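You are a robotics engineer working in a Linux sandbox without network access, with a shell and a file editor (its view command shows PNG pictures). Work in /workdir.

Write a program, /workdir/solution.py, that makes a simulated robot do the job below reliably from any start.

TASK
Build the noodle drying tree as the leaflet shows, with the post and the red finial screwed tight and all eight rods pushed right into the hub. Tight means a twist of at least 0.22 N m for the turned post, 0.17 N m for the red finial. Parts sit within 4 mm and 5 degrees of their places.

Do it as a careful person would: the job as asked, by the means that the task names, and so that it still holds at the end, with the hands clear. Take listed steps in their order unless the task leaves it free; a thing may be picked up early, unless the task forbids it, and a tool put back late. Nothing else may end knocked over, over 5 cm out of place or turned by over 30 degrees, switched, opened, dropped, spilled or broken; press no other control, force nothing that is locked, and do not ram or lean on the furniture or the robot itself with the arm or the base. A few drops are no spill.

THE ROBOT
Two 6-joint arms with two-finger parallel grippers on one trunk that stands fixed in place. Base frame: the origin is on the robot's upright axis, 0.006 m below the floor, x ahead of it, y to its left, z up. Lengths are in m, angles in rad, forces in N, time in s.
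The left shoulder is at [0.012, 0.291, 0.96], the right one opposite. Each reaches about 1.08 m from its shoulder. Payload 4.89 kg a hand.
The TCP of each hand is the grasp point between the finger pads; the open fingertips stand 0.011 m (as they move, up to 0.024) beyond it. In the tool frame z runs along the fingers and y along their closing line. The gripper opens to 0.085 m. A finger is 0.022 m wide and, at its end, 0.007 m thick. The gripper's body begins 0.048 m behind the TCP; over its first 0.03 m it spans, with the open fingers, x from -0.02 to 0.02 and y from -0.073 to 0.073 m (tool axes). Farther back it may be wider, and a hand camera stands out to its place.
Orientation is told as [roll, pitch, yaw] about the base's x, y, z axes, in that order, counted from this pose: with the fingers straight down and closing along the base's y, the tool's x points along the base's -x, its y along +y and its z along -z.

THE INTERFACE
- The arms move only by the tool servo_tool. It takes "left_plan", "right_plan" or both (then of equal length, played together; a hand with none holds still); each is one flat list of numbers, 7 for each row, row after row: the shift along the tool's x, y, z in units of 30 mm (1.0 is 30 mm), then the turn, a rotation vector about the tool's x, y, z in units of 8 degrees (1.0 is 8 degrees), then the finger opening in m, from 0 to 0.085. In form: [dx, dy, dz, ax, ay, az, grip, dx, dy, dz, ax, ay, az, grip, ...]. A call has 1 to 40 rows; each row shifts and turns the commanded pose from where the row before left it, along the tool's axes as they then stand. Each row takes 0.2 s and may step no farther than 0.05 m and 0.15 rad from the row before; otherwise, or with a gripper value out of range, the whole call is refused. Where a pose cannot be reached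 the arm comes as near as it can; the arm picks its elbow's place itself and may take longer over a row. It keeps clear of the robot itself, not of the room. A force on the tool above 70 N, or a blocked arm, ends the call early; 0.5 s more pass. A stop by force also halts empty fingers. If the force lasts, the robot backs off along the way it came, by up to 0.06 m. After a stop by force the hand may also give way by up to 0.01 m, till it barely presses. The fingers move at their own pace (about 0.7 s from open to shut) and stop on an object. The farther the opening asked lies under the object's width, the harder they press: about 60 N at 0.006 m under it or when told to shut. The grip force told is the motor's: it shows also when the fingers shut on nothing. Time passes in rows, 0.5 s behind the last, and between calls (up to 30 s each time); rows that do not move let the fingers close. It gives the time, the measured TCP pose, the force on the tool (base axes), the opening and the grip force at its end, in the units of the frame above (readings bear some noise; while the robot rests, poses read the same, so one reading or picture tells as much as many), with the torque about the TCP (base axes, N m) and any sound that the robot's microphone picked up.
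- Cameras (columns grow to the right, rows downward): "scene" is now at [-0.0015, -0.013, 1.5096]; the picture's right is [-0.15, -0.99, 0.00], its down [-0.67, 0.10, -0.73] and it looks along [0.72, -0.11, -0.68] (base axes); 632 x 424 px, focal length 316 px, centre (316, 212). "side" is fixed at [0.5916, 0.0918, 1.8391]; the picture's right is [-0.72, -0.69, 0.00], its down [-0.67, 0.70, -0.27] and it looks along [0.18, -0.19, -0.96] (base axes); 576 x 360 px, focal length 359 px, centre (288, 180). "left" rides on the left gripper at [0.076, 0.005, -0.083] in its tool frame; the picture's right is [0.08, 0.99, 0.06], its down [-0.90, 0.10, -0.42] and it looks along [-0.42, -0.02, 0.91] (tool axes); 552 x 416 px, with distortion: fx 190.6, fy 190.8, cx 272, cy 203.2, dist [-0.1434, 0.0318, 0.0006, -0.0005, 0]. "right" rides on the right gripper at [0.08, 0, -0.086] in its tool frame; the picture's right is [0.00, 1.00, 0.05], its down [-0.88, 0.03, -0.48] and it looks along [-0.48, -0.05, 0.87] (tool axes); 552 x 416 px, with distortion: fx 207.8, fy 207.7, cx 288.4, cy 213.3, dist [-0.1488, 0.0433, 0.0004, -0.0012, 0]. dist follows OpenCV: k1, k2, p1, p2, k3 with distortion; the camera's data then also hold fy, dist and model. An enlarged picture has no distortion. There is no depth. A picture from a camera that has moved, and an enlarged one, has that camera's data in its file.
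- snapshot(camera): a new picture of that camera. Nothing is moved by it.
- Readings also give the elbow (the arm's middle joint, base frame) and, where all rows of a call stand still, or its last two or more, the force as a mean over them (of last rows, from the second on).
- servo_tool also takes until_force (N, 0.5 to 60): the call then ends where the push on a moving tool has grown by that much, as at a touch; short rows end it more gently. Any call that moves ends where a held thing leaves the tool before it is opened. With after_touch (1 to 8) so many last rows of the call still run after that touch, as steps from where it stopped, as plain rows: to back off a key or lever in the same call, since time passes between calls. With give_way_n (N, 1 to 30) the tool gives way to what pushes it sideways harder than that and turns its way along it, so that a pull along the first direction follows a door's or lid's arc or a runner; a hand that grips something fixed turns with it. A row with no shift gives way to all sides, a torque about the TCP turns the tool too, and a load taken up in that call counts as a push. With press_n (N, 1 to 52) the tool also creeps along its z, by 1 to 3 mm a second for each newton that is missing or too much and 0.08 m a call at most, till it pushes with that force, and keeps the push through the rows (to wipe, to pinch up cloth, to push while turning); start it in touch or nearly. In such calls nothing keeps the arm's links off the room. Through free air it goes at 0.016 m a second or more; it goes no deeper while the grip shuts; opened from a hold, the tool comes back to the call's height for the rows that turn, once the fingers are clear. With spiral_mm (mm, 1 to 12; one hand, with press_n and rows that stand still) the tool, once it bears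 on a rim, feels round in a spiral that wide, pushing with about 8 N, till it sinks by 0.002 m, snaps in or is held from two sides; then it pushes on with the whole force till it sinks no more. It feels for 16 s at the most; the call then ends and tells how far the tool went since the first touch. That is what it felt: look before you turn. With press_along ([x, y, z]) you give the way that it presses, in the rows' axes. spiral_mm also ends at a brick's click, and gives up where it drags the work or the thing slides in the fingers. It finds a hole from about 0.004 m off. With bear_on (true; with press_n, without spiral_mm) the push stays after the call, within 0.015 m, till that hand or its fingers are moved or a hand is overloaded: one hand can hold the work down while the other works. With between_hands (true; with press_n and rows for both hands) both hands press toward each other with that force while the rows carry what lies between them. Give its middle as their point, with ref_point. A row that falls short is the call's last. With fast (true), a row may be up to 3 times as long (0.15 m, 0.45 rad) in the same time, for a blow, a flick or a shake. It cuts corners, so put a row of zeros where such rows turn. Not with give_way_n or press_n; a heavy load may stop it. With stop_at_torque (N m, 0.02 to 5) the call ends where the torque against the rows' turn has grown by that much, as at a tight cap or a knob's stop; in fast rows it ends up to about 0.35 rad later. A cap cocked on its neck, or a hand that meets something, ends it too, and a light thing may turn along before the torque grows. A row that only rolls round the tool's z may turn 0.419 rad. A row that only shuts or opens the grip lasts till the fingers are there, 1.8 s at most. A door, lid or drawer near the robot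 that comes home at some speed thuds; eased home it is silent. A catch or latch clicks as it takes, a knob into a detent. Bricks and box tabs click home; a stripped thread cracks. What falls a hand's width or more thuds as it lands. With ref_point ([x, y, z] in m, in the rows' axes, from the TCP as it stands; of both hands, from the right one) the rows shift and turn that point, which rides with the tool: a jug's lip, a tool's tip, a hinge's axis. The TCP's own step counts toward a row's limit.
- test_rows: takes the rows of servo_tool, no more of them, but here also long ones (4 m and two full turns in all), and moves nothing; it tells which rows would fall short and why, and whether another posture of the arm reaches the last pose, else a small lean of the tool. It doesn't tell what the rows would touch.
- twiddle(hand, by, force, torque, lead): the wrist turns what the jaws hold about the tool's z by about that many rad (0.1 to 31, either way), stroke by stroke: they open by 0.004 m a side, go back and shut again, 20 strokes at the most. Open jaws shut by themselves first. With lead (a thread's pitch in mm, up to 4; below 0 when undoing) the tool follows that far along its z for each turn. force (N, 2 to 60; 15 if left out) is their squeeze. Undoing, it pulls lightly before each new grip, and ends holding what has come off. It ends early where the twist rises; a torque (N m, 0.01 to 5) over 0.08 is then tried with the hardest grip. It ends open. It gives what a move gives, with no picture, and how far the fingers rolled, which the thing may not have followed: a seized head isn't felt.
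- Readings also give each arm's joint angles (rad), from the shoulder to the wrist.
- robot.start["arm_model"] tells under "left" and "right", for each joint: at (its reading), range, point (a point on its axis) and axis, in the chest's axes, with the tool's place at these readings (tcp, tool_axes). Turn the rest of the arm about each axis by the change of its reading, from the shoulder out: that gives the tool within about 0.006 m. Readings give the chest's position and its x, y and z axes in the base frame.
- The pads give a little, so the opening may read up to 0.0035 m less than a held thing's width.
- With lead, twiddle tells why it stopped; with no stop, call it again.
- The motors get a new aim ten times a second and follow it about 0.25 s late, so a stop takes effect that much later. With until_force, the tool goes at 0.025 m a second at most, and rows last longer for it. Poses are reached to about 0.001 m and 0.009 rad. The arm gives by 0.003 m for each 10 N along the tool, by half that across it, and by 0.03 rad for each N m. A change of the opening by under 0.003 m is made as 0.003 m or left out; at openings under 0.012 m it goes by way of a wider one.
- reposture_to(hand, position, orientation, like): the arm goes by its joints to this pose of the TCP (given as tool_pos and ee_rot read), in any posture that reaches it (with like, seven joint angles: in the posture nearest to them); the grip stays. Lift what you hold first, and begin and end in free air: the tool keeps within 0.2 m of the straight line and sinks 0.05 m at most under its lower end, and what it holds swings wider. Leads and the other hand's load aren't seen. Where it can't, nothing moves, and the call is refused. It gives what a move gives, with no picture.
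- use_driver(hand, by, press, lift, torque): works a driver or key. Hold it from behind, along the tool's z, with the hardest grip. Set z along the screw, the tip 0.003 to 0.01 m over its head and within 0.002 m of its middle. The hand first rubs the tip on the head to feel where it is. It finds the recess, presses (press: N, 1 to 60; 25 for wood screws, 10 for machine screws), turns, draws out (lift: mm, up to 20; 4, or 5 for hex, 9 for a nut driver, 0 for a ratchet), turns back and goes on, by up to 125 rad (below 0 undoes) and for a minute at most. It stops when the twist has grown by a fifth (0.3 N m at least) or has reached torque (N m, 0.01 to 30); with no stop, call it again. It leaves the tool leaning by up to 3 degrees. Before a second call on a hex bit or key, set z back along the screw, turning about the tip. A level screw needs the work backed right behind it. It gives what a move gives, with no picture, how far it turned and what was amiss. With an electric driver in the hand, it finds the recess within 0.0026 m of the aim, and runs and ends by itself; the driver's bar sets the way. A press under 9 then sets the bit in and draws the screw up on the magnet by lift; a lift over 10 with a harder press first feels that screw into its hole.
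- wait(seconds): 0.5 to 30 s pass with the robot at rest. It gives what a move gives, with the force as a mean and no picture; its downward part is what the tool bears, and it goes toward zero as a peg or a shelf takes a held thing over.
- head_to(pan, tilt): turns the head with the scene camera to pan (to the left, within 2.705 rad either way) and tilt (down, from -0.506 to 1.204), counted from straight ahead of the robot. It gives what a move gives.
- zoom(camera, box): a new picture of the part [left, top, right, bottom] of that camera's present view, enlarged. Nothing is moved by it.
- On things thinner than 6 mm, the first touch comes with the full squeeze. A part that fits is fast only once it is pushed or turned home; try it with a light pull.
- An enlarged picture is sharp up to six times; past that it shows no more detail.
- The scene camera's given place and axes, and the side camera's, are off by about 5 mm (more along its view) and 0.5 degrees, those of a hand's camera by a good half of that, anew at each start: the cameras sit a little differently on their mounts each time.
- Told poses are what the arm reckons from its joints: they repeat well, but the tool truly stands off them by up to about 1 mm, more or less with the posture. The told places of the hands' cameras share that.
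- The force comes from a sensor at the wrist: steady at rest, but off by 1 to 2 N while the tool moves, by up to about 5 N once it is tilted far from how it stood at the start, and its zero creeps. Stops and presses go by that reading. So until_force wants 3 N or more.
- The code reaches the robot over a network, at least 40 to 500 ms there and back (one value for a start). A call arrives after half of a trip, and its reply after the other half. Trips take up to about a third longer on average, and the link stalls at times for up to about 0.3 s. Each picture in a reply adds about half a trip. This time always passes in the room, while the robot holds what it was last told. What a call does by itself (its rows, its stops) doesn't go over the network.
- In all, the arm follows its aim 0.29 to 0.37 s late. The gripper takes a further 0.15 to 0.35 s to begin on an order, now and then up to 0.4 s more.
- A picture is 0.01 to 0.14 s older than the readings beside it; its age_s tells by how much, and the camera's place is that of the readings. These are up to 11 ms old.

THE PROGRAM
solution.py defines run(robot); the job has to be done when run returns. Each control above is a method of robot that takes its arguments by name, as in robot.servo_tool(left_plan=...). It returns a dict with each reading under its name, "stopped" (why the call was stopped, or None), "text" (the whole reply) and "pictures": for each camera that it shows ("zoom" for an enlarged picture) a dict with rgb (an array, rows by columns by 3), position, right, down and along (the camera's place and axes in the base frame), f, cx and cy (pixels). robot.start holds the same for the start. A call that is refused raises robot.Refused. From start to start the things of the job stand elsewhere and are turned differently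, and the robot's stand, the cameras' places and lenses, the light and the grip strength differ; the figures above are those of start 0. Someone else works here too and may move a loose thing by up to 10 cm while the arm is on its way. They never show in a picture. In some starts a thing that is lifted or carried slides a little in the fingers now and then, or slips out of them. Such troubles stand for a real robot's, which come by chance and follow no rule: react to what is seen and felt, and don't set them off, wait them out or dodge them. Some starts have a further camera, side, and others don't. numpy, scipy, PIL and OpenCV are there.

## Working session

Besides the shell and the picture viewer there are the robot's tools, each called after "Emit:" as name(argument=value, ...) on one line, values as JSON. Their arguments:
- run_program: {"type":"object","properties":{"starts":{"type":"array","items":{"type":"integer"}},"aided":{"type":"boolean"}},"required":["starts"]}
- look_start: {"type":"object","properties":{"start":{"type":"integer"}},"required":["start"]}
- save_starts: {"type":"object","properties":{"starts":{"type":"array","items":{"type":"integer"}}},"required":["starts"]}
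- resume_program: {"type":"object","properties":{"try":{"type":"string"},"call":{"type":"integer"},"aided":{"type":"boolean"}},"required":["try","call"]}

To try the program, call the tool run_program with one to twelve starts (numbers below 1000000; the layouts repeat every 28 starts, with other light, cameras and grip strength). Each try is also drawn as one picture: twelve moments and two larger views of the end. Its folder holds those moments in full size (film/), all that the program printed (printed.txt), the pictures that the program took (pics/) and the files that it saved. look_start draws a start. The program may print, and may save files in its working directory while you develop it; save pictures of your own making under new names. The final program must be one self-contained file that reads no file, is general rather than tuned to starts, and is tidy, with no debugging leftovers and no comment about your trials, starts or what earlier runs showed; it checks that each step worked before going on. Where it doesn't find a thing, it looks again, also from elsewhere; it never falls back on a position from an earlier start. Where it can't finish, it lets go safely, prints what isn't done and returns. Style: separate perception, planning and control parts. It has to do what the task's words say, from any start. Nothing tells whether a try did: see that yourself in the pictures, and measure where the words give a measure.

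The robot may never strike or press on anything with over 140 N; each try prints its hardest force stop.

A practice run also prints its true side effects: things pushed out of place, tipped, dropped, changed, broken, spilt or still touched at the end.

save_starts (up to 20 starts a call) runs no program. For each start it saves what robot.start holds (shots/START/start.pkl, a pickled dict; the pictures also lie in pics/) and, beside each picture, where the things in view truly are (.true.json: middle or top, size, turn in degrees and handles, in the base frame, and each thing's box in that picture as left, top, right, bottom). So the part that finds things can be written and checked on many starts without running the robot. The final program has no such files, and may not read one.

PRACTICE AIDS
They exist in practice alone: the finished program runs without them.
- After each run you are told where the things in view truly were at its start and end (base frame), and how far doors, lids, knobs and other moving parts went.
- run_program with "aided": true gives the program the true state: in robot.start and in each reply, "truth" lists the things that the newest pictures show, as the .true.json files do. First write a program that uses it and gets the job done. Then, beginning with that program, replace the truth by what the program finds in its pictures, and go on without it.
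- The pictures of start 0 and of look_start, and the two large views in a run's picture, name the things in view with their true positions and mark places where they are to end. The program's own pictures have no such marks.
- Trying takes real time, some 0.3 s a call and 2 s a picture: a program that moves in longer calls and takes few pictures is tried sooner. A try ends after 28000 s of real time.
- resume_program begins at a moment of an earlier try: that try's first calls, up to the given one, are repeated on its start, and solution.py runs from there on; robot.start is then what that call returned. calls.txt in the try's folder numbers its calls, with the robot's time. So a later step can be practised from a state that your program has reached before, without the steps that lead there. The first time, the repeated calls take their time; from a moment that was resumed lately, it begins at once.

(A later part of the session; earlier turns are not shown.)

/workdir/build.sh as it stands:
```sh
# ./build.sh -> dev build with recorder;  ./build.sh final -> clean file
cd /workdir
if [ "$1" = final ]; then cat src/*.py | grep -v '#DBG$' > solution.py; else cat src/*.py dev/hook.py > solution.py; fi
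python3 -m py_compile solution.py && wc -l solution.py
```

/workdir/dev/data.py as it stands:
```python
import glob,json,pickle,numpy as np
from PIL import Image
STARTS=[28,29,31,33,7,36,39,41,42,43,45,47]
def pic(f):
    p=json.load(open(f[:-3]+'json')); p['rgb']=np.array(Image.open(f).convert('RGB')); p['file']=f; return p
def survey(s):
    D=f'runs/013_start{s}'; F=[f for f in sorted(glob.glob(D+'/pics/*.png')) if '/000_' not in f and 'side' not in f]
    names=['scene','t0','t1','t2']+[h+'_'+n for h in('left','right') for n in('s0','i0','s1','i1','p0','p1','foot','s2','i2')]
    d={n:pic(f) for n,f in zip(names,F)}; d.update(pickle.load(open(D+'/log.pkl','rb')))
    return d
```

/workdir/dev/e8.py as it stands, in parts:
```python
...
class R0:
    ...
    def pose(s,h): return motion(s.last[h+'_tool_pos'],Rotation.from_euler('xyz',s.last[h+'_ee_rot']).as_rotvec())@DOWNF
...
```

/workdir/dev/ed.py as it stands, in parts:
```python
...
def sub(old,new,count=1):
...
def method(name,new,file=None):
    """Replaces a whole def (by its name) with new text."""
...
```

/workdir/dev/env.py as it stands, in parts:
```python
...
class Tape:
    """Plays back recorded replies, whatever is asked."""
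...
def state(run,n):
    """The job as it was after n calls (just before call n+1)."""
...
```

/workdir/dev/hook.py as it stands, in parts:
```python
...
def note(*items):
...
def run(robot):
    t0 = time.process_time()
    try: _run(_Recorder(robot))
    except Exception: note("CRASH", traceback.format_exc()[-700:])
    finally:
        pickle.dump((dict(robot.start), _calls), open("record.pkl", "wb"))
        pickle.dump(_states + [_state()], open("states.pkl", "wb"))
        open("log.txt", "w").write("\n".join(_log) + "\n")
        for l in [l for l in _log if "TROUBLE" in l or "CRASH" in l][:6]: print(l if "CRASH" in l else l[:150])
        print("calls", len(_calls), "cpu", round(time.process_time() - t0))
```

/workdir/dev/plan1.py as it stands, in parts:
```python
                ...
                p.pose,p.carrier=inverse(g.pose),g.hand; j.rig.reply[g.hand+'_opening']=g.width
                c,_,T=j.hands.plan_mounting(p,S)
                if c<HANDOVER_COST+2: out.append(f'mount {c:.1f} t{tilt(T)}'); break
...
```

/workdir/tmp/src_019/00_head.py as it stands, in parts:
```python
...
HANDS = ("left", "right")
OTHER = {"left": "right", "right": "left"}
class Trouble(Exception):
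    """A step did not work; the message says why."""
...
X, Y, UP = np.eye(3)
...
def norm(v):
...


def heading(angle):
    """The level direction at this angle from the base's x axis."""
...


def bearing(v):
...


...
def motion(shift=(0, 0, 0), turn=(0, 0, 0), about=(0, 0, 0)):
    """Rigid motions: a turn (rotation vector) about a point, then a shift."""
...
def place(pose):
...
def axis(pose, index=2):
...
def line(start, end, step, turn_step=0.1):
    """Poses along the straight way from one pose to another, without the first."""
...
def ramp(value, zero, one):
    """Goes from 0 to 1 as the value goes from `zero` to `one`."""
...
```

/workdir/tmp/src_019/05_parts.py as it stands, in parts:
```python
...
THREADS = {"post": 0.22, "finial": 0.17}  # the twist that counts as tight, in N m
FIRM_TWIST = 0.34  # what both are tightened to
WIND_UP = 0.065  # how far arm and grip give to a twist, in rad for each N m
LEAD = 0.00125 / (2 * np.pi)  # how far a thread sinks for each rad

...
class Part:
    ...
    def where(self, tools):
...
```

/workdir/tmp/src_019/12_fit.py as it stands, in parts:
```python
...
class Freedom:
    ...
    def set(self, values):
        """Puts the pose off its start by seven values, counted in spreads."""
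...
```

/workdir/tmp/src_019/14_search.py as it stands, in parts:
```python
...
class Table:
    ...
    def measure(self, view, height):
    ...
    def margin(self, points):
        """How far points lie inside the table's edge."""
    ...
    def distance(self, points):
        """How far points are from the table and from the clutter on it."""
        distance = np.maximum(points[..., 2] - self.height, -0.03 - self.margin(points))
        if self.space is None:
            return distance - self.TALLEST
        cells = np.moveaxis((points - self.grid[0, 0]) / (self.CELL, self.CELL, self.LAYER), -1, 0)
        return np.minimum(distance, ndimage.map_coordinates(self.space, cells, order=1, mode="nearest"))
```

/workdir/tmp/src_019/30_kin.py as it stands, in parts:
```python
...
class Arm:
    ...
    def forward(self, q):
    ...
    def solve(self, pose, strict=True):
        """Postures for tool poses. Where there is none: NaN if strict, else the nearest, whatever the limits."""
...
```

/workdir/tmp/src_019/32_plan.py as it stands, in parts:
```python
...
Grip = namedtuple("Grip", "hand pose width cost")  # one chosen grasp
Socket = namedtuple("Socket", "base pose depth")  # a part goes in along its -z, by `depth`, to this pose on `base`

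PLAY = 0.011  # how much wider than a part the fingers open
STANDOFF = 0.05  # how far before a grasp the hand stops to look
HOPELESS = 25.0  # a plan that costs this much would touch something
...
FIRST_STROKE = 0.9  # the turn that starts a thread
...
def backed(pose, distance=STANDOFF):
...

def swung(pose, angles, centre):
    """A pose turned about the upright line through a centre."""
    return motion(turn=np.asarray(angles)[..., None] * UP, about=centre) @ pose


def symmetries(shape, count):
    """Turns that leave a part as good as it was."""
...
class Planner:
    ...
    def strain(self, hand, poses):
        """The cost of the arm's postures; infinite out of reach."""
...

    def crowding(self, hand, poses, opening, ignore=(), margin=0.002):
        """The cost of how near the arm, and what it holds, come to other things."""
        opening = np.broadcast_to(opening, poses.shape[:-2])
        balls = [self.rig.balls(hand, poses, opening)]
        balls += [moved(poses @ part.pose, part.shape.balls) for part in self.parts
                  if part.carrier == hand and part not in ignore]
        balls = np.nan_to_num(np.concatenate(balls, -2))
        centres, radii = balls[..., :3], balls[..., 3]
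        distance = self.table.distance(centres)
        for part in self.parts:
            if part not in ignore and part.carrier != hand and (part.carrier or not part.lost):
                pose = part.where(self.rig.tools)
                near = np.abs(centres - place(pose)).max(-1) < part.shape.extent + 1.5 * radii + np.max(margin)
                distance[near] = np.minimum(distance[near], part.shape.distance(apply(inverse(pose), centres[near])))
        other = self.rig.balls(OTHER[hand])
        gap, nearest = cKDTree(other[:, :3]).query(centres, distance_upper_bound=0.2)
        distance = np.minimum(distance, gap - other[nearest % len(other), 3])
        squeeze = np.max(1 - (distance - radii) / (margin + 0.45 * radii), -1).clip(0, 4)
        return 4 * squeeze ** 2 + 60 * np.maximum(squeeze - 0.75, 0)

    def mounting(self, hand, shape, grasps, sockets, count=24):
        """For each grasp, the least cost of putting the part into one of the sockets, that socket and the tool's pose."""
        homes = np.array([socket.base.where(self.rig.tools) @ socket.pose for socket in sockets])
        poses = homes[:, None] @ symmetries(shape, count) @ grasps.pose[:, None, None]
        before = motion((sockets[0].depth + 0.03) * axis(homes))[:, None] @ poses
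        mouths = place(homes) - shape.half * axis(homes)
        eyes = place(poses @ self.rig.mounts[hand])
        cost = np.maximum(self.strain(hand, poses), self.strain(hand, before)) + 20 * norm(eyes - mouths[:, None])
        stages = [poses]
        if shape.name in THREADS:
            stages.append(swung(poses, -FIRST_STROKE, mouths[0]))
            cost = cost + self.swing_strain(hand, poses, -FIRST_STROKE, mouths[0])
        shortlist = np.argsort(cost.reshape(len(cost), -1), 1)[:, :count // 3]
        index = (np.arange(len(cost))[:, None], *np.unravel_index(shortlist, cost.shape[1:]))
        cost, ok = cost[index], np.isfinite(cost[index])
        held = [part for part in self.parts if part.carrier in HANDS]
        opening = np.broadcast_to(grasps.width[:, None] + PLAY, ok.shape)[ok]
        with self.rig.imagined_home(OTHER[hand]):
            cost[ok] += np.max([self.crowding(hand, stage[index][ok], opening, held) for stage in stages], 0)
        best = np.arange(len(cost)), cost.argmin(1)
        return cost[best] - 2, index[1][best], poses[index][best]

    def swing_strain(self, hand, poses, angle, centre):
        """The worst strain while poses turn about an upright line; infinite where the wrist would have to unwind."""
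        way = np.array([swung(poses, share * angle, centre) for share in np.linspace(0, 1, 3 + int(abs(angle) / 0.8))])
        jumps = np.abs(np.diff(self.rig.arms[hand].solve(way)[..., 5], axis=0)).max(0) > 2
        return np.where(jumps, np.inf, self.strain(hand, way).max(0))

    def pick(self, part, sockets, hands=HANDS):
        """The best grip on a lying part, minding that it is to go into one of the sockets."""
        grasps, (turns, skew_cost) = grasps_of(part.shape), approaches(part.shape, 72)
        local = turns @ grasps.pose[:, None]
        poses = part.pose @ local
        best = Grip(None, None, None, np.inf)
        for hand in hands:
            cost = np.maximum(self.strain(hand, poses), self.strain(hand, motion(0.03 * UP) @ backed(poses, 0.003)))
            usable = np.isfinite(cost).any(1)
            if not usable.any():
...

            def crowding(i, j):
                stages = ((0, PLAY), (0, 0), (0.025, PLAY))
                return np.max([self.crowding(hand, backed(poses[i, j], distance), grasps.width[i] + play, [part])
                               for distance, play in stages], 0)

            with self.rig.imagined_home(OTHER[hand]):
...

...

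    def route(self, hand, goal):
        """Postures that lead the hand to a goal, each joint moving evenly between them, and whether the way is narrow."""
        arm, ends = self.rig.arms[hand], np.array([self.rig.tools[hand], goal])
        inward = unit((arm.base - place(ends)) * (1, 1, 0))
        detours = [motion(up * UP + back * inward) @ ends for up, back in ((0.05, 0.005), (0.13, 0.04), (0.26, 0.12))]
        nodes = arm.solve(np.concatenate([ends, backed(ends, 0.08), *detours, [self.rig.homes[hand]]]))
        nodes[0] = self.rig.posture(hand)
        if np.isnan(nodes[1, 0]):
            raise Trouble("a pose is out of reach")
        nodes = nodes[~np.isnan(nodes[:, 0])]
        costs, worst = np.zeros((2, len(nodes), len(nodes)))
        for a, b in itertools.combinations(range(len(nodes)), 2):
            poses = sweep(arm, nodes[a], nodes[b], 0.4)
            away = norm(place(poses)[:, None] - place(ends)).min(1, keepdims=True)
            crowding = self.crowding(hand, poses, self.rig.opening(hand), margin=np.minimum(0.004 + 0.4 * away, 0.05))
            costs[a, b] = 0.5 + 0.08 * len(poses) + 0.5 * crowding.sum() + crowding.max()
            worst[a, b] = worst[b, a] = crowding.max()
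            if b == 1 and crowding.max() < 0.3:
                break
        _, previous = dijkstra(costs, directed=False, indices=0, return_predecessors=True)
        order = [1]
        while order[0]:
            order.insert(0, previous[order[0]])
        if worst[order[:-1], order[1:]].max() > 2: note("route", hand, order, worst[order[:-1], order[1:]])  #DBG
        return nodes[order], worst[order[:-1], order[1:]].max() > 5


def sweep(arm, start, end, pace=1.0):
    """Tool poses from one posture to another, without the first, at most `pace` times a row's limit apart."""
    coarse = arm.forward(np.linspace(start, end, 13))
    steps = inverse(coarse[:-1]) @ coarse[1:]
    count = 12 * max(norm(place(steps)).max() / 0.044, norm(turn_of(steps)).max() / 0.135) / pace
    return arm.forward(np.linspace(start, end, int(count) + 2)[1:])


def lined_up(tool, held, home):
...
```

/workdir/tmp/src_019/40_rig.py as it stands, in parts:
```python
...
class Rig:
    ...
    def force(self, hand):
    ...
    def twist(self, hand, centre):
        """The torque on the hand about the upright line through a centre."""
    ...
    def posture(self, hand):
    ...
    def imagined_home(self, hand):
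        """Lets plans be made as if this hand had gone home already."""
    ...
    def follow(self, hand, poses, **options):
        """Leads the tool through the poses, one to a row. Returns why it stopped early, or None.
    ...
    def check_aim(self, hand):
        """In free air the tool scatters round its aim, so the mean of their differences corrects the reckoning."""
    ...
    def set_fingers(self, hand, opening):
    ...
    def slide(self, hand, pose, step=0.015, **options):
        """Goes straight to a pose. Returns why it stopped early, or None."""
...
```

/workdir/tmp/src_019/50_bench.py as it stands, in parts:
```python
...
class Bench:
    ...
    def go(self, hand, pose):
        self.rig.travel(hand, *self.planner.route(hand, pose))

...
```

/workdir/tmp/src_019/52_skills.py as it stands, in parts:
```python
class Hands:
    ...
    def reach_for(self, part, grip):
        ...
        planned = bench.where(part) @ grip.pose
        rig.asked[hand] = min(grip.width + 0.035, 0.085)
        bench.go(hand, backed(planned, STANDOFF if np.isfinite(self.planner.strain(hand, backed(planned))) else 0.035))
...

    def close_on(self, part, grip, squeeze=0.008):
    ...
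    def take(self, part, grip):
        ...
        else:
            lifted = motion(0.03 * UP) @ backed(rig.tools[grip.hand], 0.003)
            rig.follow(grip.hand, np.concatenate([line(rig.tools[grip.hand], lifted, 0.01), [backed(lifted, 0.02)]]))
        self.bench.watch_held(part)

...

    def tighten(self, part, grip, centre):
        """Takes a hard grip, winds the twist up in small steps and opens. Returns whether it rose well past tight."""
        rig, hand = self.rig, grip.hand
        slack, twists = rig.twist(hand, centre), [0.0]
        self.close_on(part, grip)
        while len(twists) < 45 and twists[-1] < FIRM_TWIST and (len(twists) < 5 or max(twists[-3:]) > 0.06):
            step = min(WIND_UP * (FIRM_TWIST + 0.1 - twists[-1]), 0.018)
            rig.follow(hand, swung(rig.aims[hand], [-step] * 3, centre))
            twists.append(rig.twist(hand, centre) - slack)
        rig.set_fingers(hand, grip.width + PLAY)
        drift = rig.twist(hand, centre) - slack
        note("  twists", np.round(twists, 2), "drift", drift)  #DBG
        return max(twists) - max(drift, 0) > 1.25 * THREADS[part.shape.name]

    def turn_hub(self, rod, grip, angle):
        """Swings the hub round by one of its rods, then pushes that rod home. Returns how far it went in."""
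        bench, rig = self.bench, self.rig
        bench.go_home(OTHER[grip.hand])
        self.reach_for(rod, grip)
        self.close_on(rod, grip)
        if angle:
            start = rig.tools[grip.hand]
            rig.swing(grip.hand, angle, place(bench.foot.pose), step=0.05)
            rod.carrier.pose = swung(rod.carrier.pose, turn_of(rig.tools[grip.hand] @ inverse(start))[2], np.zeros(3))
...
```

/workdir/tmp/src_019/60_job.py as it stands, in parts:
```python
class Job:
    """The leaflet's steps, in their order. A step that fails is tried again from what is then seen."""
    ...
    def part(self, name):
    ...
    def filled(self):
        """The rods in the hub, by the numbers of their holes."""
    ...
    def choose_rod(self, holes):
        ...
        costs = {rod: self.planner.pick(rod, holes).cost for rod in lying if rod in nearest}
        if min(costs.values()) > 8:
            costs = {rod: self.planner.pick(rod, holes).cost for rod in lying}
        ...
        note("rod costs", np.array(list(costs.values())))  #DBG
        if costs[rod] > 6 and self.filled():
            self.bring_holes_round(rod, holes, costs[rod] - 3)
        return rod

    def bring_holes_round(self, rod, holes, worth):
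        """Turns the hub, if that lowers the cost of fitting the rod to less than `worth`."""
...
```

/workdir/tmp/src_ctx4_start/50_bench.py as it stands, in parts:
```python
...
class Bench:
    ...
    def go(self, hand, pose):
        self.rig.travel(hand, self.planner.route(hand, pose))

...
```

View /workdir/tmp/a.png

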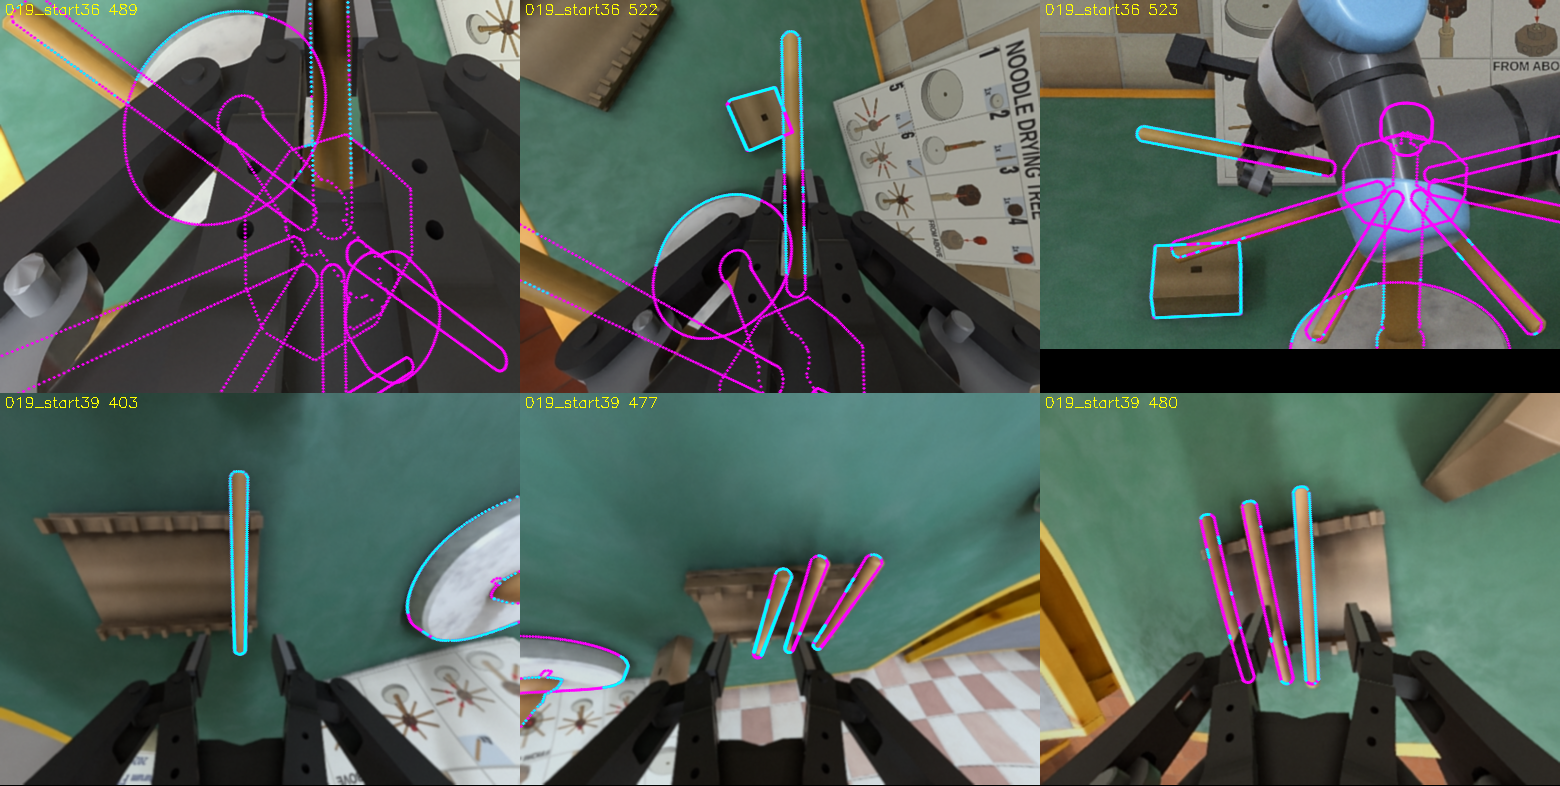

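```bash
cd /workdir && python3 - <<'E'
import sys; sys.path.insert(0,'dev')
from ed import *
sub('''        distance = np.maximum(points[..., 2] - self.height, -0.03 - self.margin(points))
        if self.space is None:
            return distance - self.TALLEST
''','''        top = self.height + self.TALLEST * (self.space is None)
        distance = np.maximum(points[..., 2] - top, -0.03 - self.margin(points))
        if self.space is None:
            return distance
''')
method('tighten','''
    def tighten(self, part, grip, centre):
        """Turns on in small steps with a hard grip, bearing down so that the foot does not spin, and opens.

        Returns whether the part came to a hard stop with a twist well past tight.
        """
        rig, hand = self.rig, grip.hand
        slack, twists = rig.twist(hand, centre), [0.0]
        self.close_on(part, grip)
        rig.slide(hand, motion(-0.003 * UP) @ rig.aims[hand])
        for count in range(75):
            rig.follow(hand, swung(rig.aims[hand], [-0.011] * 2, centre))
            twists.append(rig.twist(hand, centre) - slack)
            seated = twists[-1] > np.clip(np.median(twists[-7:]) + 0.12, FIRM_TWIST, 1.5 * FIRM_TWIST)
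            if seated or count > 4 and max(twists[-4:]) < 0.06:
                break
        note("  force", rig.force(hand))  #DBG
        rig.slide(hand, motion(0.003 * UP) @ rig.aims[hand])
        rig.set_fingers(hand, grip.width + PLAY)
        drift = rig.twist(hand, centre) - slack
        note("  twists", np.round(twists, 2), "drift", drift)  #DBG
        return seated and twists[-1] - drift > 1.25 * THREADS[part.shape.name]
''')
sub('WIND_UP = 0.065  # how far arm and grip give to a twist, in rad for each N m\n','')
sub('FIRM_TWIST = 0.34  # what both are tightened to','FIRM_TWIST = 0.32  # the least that both are tightened to')
method('mounting','''
    def mounting(self, hand, shape, grasps, sockets, count=24):
        """For each grasp: the least cost of putting the part into a socket, that socket and the tool's pose."""
        homes = np.array([socket.base.where(self.rig.tools) @ socket.pose for socket in sockets])
        poses = homes[:, None] @ symmetries(shape, count) @ grasps.pose[:, None, None]
        stages = [motion(share * (sockets[0].depth + 0.025) * axis(homes))[:, None] @ poses for share in (0, 0.5, 1)]
        mouths = place(homes) - shape.half * axis(homes)
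        cost = (np.maximum(self.strain(hand, poses), self.strain(hand, stages[-1]))
                + self.blindness(hand, poses, mouths[:, None]))
        if shape.name in THREADS:
            stages.append(swung(poses, -FIRST_STROKE, mouths[0]))
            cost = cost + self.swing_strain(hand, poses, -FIRST_STROKE, mouths[0])
        shortlist = np.argsort(cost.reshape(len(cost), -1), 1)[:, :count // 3]
        index = (np.arange(len(cost))[:, None], *np.unravel_index(shortlist, cost.shape[1:]))
        cost, ok = cost[index], np.isfinite(cost[index])
        held = [part for part in self.parts if part.carrier in HANDS]
        opening = np.broadcast_to(grasps.width[:, None] + PLAY, ok.shape)[ok]
        with self.rig.imagined_home(OTHER[hand]):
            cost[ok] += np.max([self.crowding(hand, stage[index][ok], opening, held) for stage in stages], 0)
        best = np.arange(len(cost)), cost.argmin(1)
        return cost[best], index[1][best], poses[index][best]

    def blindness(self, hand, poses, spots):
        """The cost of working at spots that lie far from the hand's camera, or behind the gripper."""
        eye = place(self.rig.mounts[hand])
        sight = np.einsum("...ji,...j->...i", poses[..., :3, :3], spots - place(poses)) - eye
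        passing = eye[2] + sight[..., 2] * eye[0] / np.maximum(-sight[..., 0], 0.01)
        return 20 * (norm(sight) - 0.1) + 8 * ramp(passing, 0.025, 0.0)
''')
sub('''                stages = ((0, PLAY), (0, 0), (0.025, PLAY))
                return np.max([self.crowding(hand, backed(poses[i, j], distance), grasps.width[i] + play, [part])
                               for distance, play in stages], 0)
''','''                stages = [(poses[i, j], 0), (poses[i, j], PLAY), (backed(poses[i, j], 0.025), PLAY),
                          (backed(poses[i, j]), WIDE_PLAY), (lifted(poses[i, j]), 0)]
                return np.max([self.crowding(hand, stage, grasps.width[i] + play, [part]) for stage, play in stages], 0)
''')
sub('self.strain(hand, motion(0.03 * UP) @ backed(poses, 0.003)))','self.strain(hand, lifted(poses)))')
sub('''            lifted = motion(0.03 * UP) @ backed(rig.tools[grip.hand], 0.003)
            rig.follow(grip.hand, np.concatenate([line(rig.tools[grip.hand], lifted, 0.01), [backed(lifted, 0.02)]]))
''','''            tool = rig.tools[grip.hand]
            rig.follow(grip.hand, np.concatenate([line(tool, lifted(tool), 0.01), [backed(lifted(tool), 0.015)]]))
''')
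sub('''def swung(pose''','''def lifted(pose):
    return motion(0.03 * UP) @ backed(pose, 0.003)


def swung(pose''')
sub('''STANDOFF = 0.05 ''','''WIDE_PLAY = 0.035  # and how much wider while the camera looks at it
STANDOFF = 0.05 ''')
sub('min(grip.width + 0.035, 0.085)','min(grip.width + WIDE_PLAY, 0.085)')
sub('ignore=(), margin=0.002)','ignore=(), margin=0.003)')
method('route','''
    def route(self, hand, goal):
        """Postures that lead the hand to a goal, each joint moving evenly between them, and whether the way is narrow.

        The legs of the shortest way through a set of waypoints are checked, and made dearer, till that way stays.
        """
        rig, arm, ends = self.rig, self.rig.arms[hand], np.array([self.rig.tools[hand], goal])
        inward = bearing(arm.base - place(ends))
        shifts = [up * (UP + 0.1 * heading(inward)) for up in (0.05, 0.13, 0.26)]
        shifts += [up * UP + (0.05 + 0.3 * up) * heading(inward + turn)
                   for up in (0.02, 0.13, 0.26) for turn in np.arange(5) * 0.4 * np.pi]
        nodes = arm.solve(np.concatenate([ends, backed(ends, 0.06), backed(ends, 0.16), *(motion(shifts) @ ends),
                                          [rig.homes[hand]]]))
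        nodes[0] = rig.posture(hand)
        if np.isnan(nodes[1, 0]):
            raise Trouble("a pose is out of reach")
        nodes = nodes[~np.isnan(nodes[:, 0])]
        spots, opening = place(arm.forward(nodes)), max(rig.opening(hand), rig.asked[hand])
        costs = 0.5 + 4 * norm(spots[:, None] - spots) + 0.5 * np.abs(nodes[:, None] - nodes).max(-1)
        worst = {}
        while True:
            order, previous = [1], dijkstra(costs, indices=0, return_predecessors=True)[1]
            while order[0]:
                order.insert(0, previous[order[0]])
            legs = [tuple(sorted(leg)) for leg in zip(order, order[1:])]
            if all(leg in worst for leg in legs):
                if max(worst[leg] for leg in legs) > 2: note("route", hand, order, np.array([worst[leg] for leg in legs]), len(worst))  #DBG
                return nodes[order], max(worst[leg] for leg in legs) > 5
            for a, b in set(legs) - set(worst):
                poses = sweep(arm, nodes[a], nodes[b], 0.4)
                away = norm(place(poses)[:, None] - place(ends)).min(1, keepdims=True)
                crowding = self.crowding(hand, poses, opening, margin=np.minimum(0.004 + 0.3 * away, 0.04))
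                costs[a, b] = costs[b, a] = costs[a, b] + 0.5 * crowding.sum() + crowding.max()
                worst[a, b] = crowding.max()
''')
sub('''        if costs[rod] > 6 and self.filled():
            self.bring_holes_round(rod, holes, costs[rod] - 3)''','''        if costs[rod] > 4.5 and self.filled():
            self.bring_holes_round(rod, holes, costs[rod] - 2.5)''')
sub('if min(costs.values()) > 8:','if min(costs.values()) > 4.5:')
E
cat > tmp/t.py <<'E'
import sys; sys.path.insert(0,'dev')
from env import *
import env
env._echo=True
for run,n,m,h in [('019_start7',161,163,'left'),('019_start7',0,1,'left'),('019_start36',4,5,'left'),('019_start39',21,22,'right'),('019_start39',57,58,'left'),('019_start39',89,91,'right'),('019_start45',141,142,'left')]:
    j=state(run,n) if n else Job(Tape(run)); g=state(run,m).rig.tools[h]; t=time.time()
    if not n: j.bench.table.measure(j.rig.cameras['scene'],.75)
    r=j.planner.route(h,g); print(run,n,len(r[0]),r[1],round(time.time()-t,2),j.planner.crowding(h,np.array([j.rig.tools[h],g]),j.rig.opening(h)))
E
python3 tmp/t.py; python3 dev/plan1.py
```

```text
019_start7 161 3 False 0.25 [0. 0.]
[0] route left (0 6 8 1) [259.    1.1   0. ] 117
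019_start7 0 4 True 0.25 [259.   0.]
019_start36 4 2 False 0.0 [0. 0.]
019_start39 21 2 False 0.0 [0. 0.]
[0] route left (0 31 5 15 1) [0.  0.1 1.5 6.5] 215
019_start39 57 5 True 0.91 [ 0.     12.7616]
019_start39 89 3 False 0.2 [0.1803 0.    ]
019_start45 141 4 False 0.28 [0.     0.1694]
28 | post l 11.8 t38 z136 mount 5.4 t59 scr r 0.0 -5.0 t0 | hub r 3.1 t14 z49 mount 1.1 t14 | finial r 1.4 t0 z30 mount 0.7 t0 scr r 0.0 -5.0 t0 | rod r 4.4 t20 z79 mount 0.1 t0 4
29 | post l 12.6 t14 z89 HO 5.4 mount 3.3 t29 scr l 0.6 -5.0 t0 | hub r 3.0 t14 z51 mount 1.0 t14 | finial r 1.5 t14 z30 mount 0.8 t14 scr l 0.0 -5.0 t0 | rod l 0.4 t7 z81 mount -0.2 t7 4
31 | post l 5.4 t53 z142 mount 3.3 t37 scr l 0.8 -5.0 t0 | hub r 2.5 t14 z50 mount 1.0 t14 | finial r 1.6 t14 z30 mount 0.9 t14 scr l 1.7 -5.0 t0 | rod l 0.4 t7 z82 mount -0.2 t7 3
33 | post r 14.2 t36 z11 HO 4.9 mount 2.3 t37 scr l 0.1 -5.0 t0 | hub r 3.2 t14 z49 mount 1.1 t14 | finial r 1.7 t14 z30 mount 0.9 t14 scr l 0.1 -5.0 t0 | rod l 1.3 t12 z81 mount -0.2 t7 5
7 | post l 12.1 t0 z105 HO 5.0 mount 3.1 t14 scr l 0.6 -5.0 t0 | hub r 3.0 t14 z50 mount 1.5 t14 | finial r 1.9 t22 z30 mount 1.0 t22 scr l 0.0 -5.0 t0 | rod l 0.5 t0 z84 mount -0.1 t0 7
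36 | post l 16.0 t32 z56 HO 4.4 mount 2.9 t37 scr l 3.7 -2.2 t7 | hub r 7.0 t44 z52 mount 1.6 t44 | finial r 2.2 t22 z31 mount 1.3 t22 scr l 4.3 -1.5 t14 | rod l 0.5 t0 z89 mount -0.1 t0 4
39 | post r 16.8 t35 z56 HO 13.7 mount 10.3 t59 scr r 2.1 -5.0 t0 | hub r 3.1 t14 z52 mount 1.2 t14 | finial r 1.7 t15 z31 mount 1.0 t14 scr r 3.9 -1.5 t7 | rod r 1.4 t12 z103 mount -0.1 t7 4
41 | post l 4.9 t45 z79 mount 2.7 t44 scr l 0.7 -5.0 t0 | hub l 3.3 t22 z52 mount 1.2 t22 | finial l 1.3 t7 z26 mount 0.7 t7 scr l 0.1 -5.0 t0 | rod l 0.5 t7 z90 mount -0.2 t7 3
42 | post r 6.2 t53 z167 mount 3.8 t37 scr r 0.0 -5.0 t0 | hub r 2.6 t7 z50 mount 1.1 t7 | finial r 1.5 t7 z30 mount 0.8 t7 scr r 0.7 -5.0 t0 | rod r 0.5 t7 z79 mount -0.2 t7 5
43 | post l 5.0 t38 z78 mount 3.2 t52 scr l 0.6 -5.0 t0 | hub l 3.7 t29 z51 mount 1.2 t29 | finial l 1.6 t14 z31 mount 0.9 t14 scr l 0.0 -5.0 t0 | rod l 0.4 t7 z86 mount -0.2 t7 3
45 | post l 7.8 t36 z68 mount 4.8 t59 scr l 0.7 -5.0 t0 | hub l 3.5 t22 z52 mount 1.2 t22 | finial l 2.1 t22 z30 mount 1.2 t22 scr l 0.1 -5.0 t0 | rod l 2.0 t24 z87 mount 0.0 t0 4
47 | post l 5.9 t40 z83 mount 3.3 t52 scr l 1.3 -5.0 t0 | hub r 3.2 t22 z53 mount 1.2 t22 | finial l 1.2 t14 z27 mount 0.7 t14 scr l 0.1 -5.0 t0 | rod r 0.4 t0 z91 mount -0.2 t4 3
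```

```bash
cd /workdir && python3 - <<'E'
import sys; sys.path.insert(0,'dev')
from ed import *
method('travel','''
    def travel(self, hand, legs):
        """Goes through free air from posture to posture; along narrow legs slowly, ready to stop at a touch."""
        for narrow, group in itertools.groupby(legs, lambda leg: leg.narrow):
            ways = [sweep(self.arms[hand], leg.start, leg.end) for leg in group]
            stop = self.follow(hand, np.concatenate([np.concatenate([way, way[-1:]]) for way in ways]),
                               **(dict(until_force=9) if narrow else {}))
            if stop:
                raise Trouble(f"the {hand} hand was stopped on its way: {stop}")
        self.check_aim(hand)
''')
sub('return nodes[order], max(worst[leg] for leg in legs) > 5','return [Leg(nodes[a], nodes[b], worst[leg] > 5) for a, b, leg in zip(order, order[1:], legs)]')
sub('"""Postures that lead the hand to a goal, each joint moving evenly between them, and whether the way is narrow.','"""The legs that lead the hand through free air to a goal.')
sub('''Socket = namedtuple(''','''Leg = namedtuple("Leg", "start end narrow")  # from one posture to another, each joint moving evenly
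Socket = namedtuple(''')
sub('self.rig.travel(hand, *self.planner.route(hand, pose))','self.rig.travel(hand, self.planner.route(hand, pose))')
E
cat > dev/sum.sh <<'E'
#!/bin/bash
# usage: dev/sum.sh RUNPREFIX -> troubles, narrow routes, twists of all its starts
cd /workdir; for d in runs/$1_start*; do f=$d/log.txt; echo "== ${d#runs/} s=$(grep -o 'survey [0-9.]*' $f | cut -c8-) lean $(grep -c lean $f) turns $(grep -c 'hub turned' $f) twists $(grep twists $f | sed -E 's/.*\[(.*)\].*/\1/' | awk '{printf "%s(%s %s %s) ",NF,$(NF-2),$(NF-1),$NF}')"; grep -h "TROUBLE\|OUT OF\|CRASH" $f | sed 's/stopped in row.*hand): //' | cut -c1-100 | head -${2:-8}; grep route $f | awk -F'[][]' '$2>2{n=split($4,a," ");m=0;for(i=1;i<=n;i++)if(a[i]+0>m)m=a[i]+0; if(m>5)printf "route@%s:%s ",$2,m}END{print ""}' | grep .; done
E
chmod +x dev/sum.sh; sed -i 's/\[:6\]: print(l if "CRASH" in l else l\[:150\])/[:9]:\n            if "CRASH" in l: print(l)/' dev/hook.py; tail -5 dev/hook.py; ./build.sh
```

```text
        pickle.dump(_states + [_state()], open("states.pkl", "wb"))
        open("log.txt", "w").write("\n".join(_log) + "\n")
        for l in [l for l in _log if "TROUBLE" in l or "CRASH" in l][:9]:
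            if "CRASH" in l: print(l)
        print("calls", len(_calls), "cpu", round(time.process_time() - t0))
2025 solution.py
```

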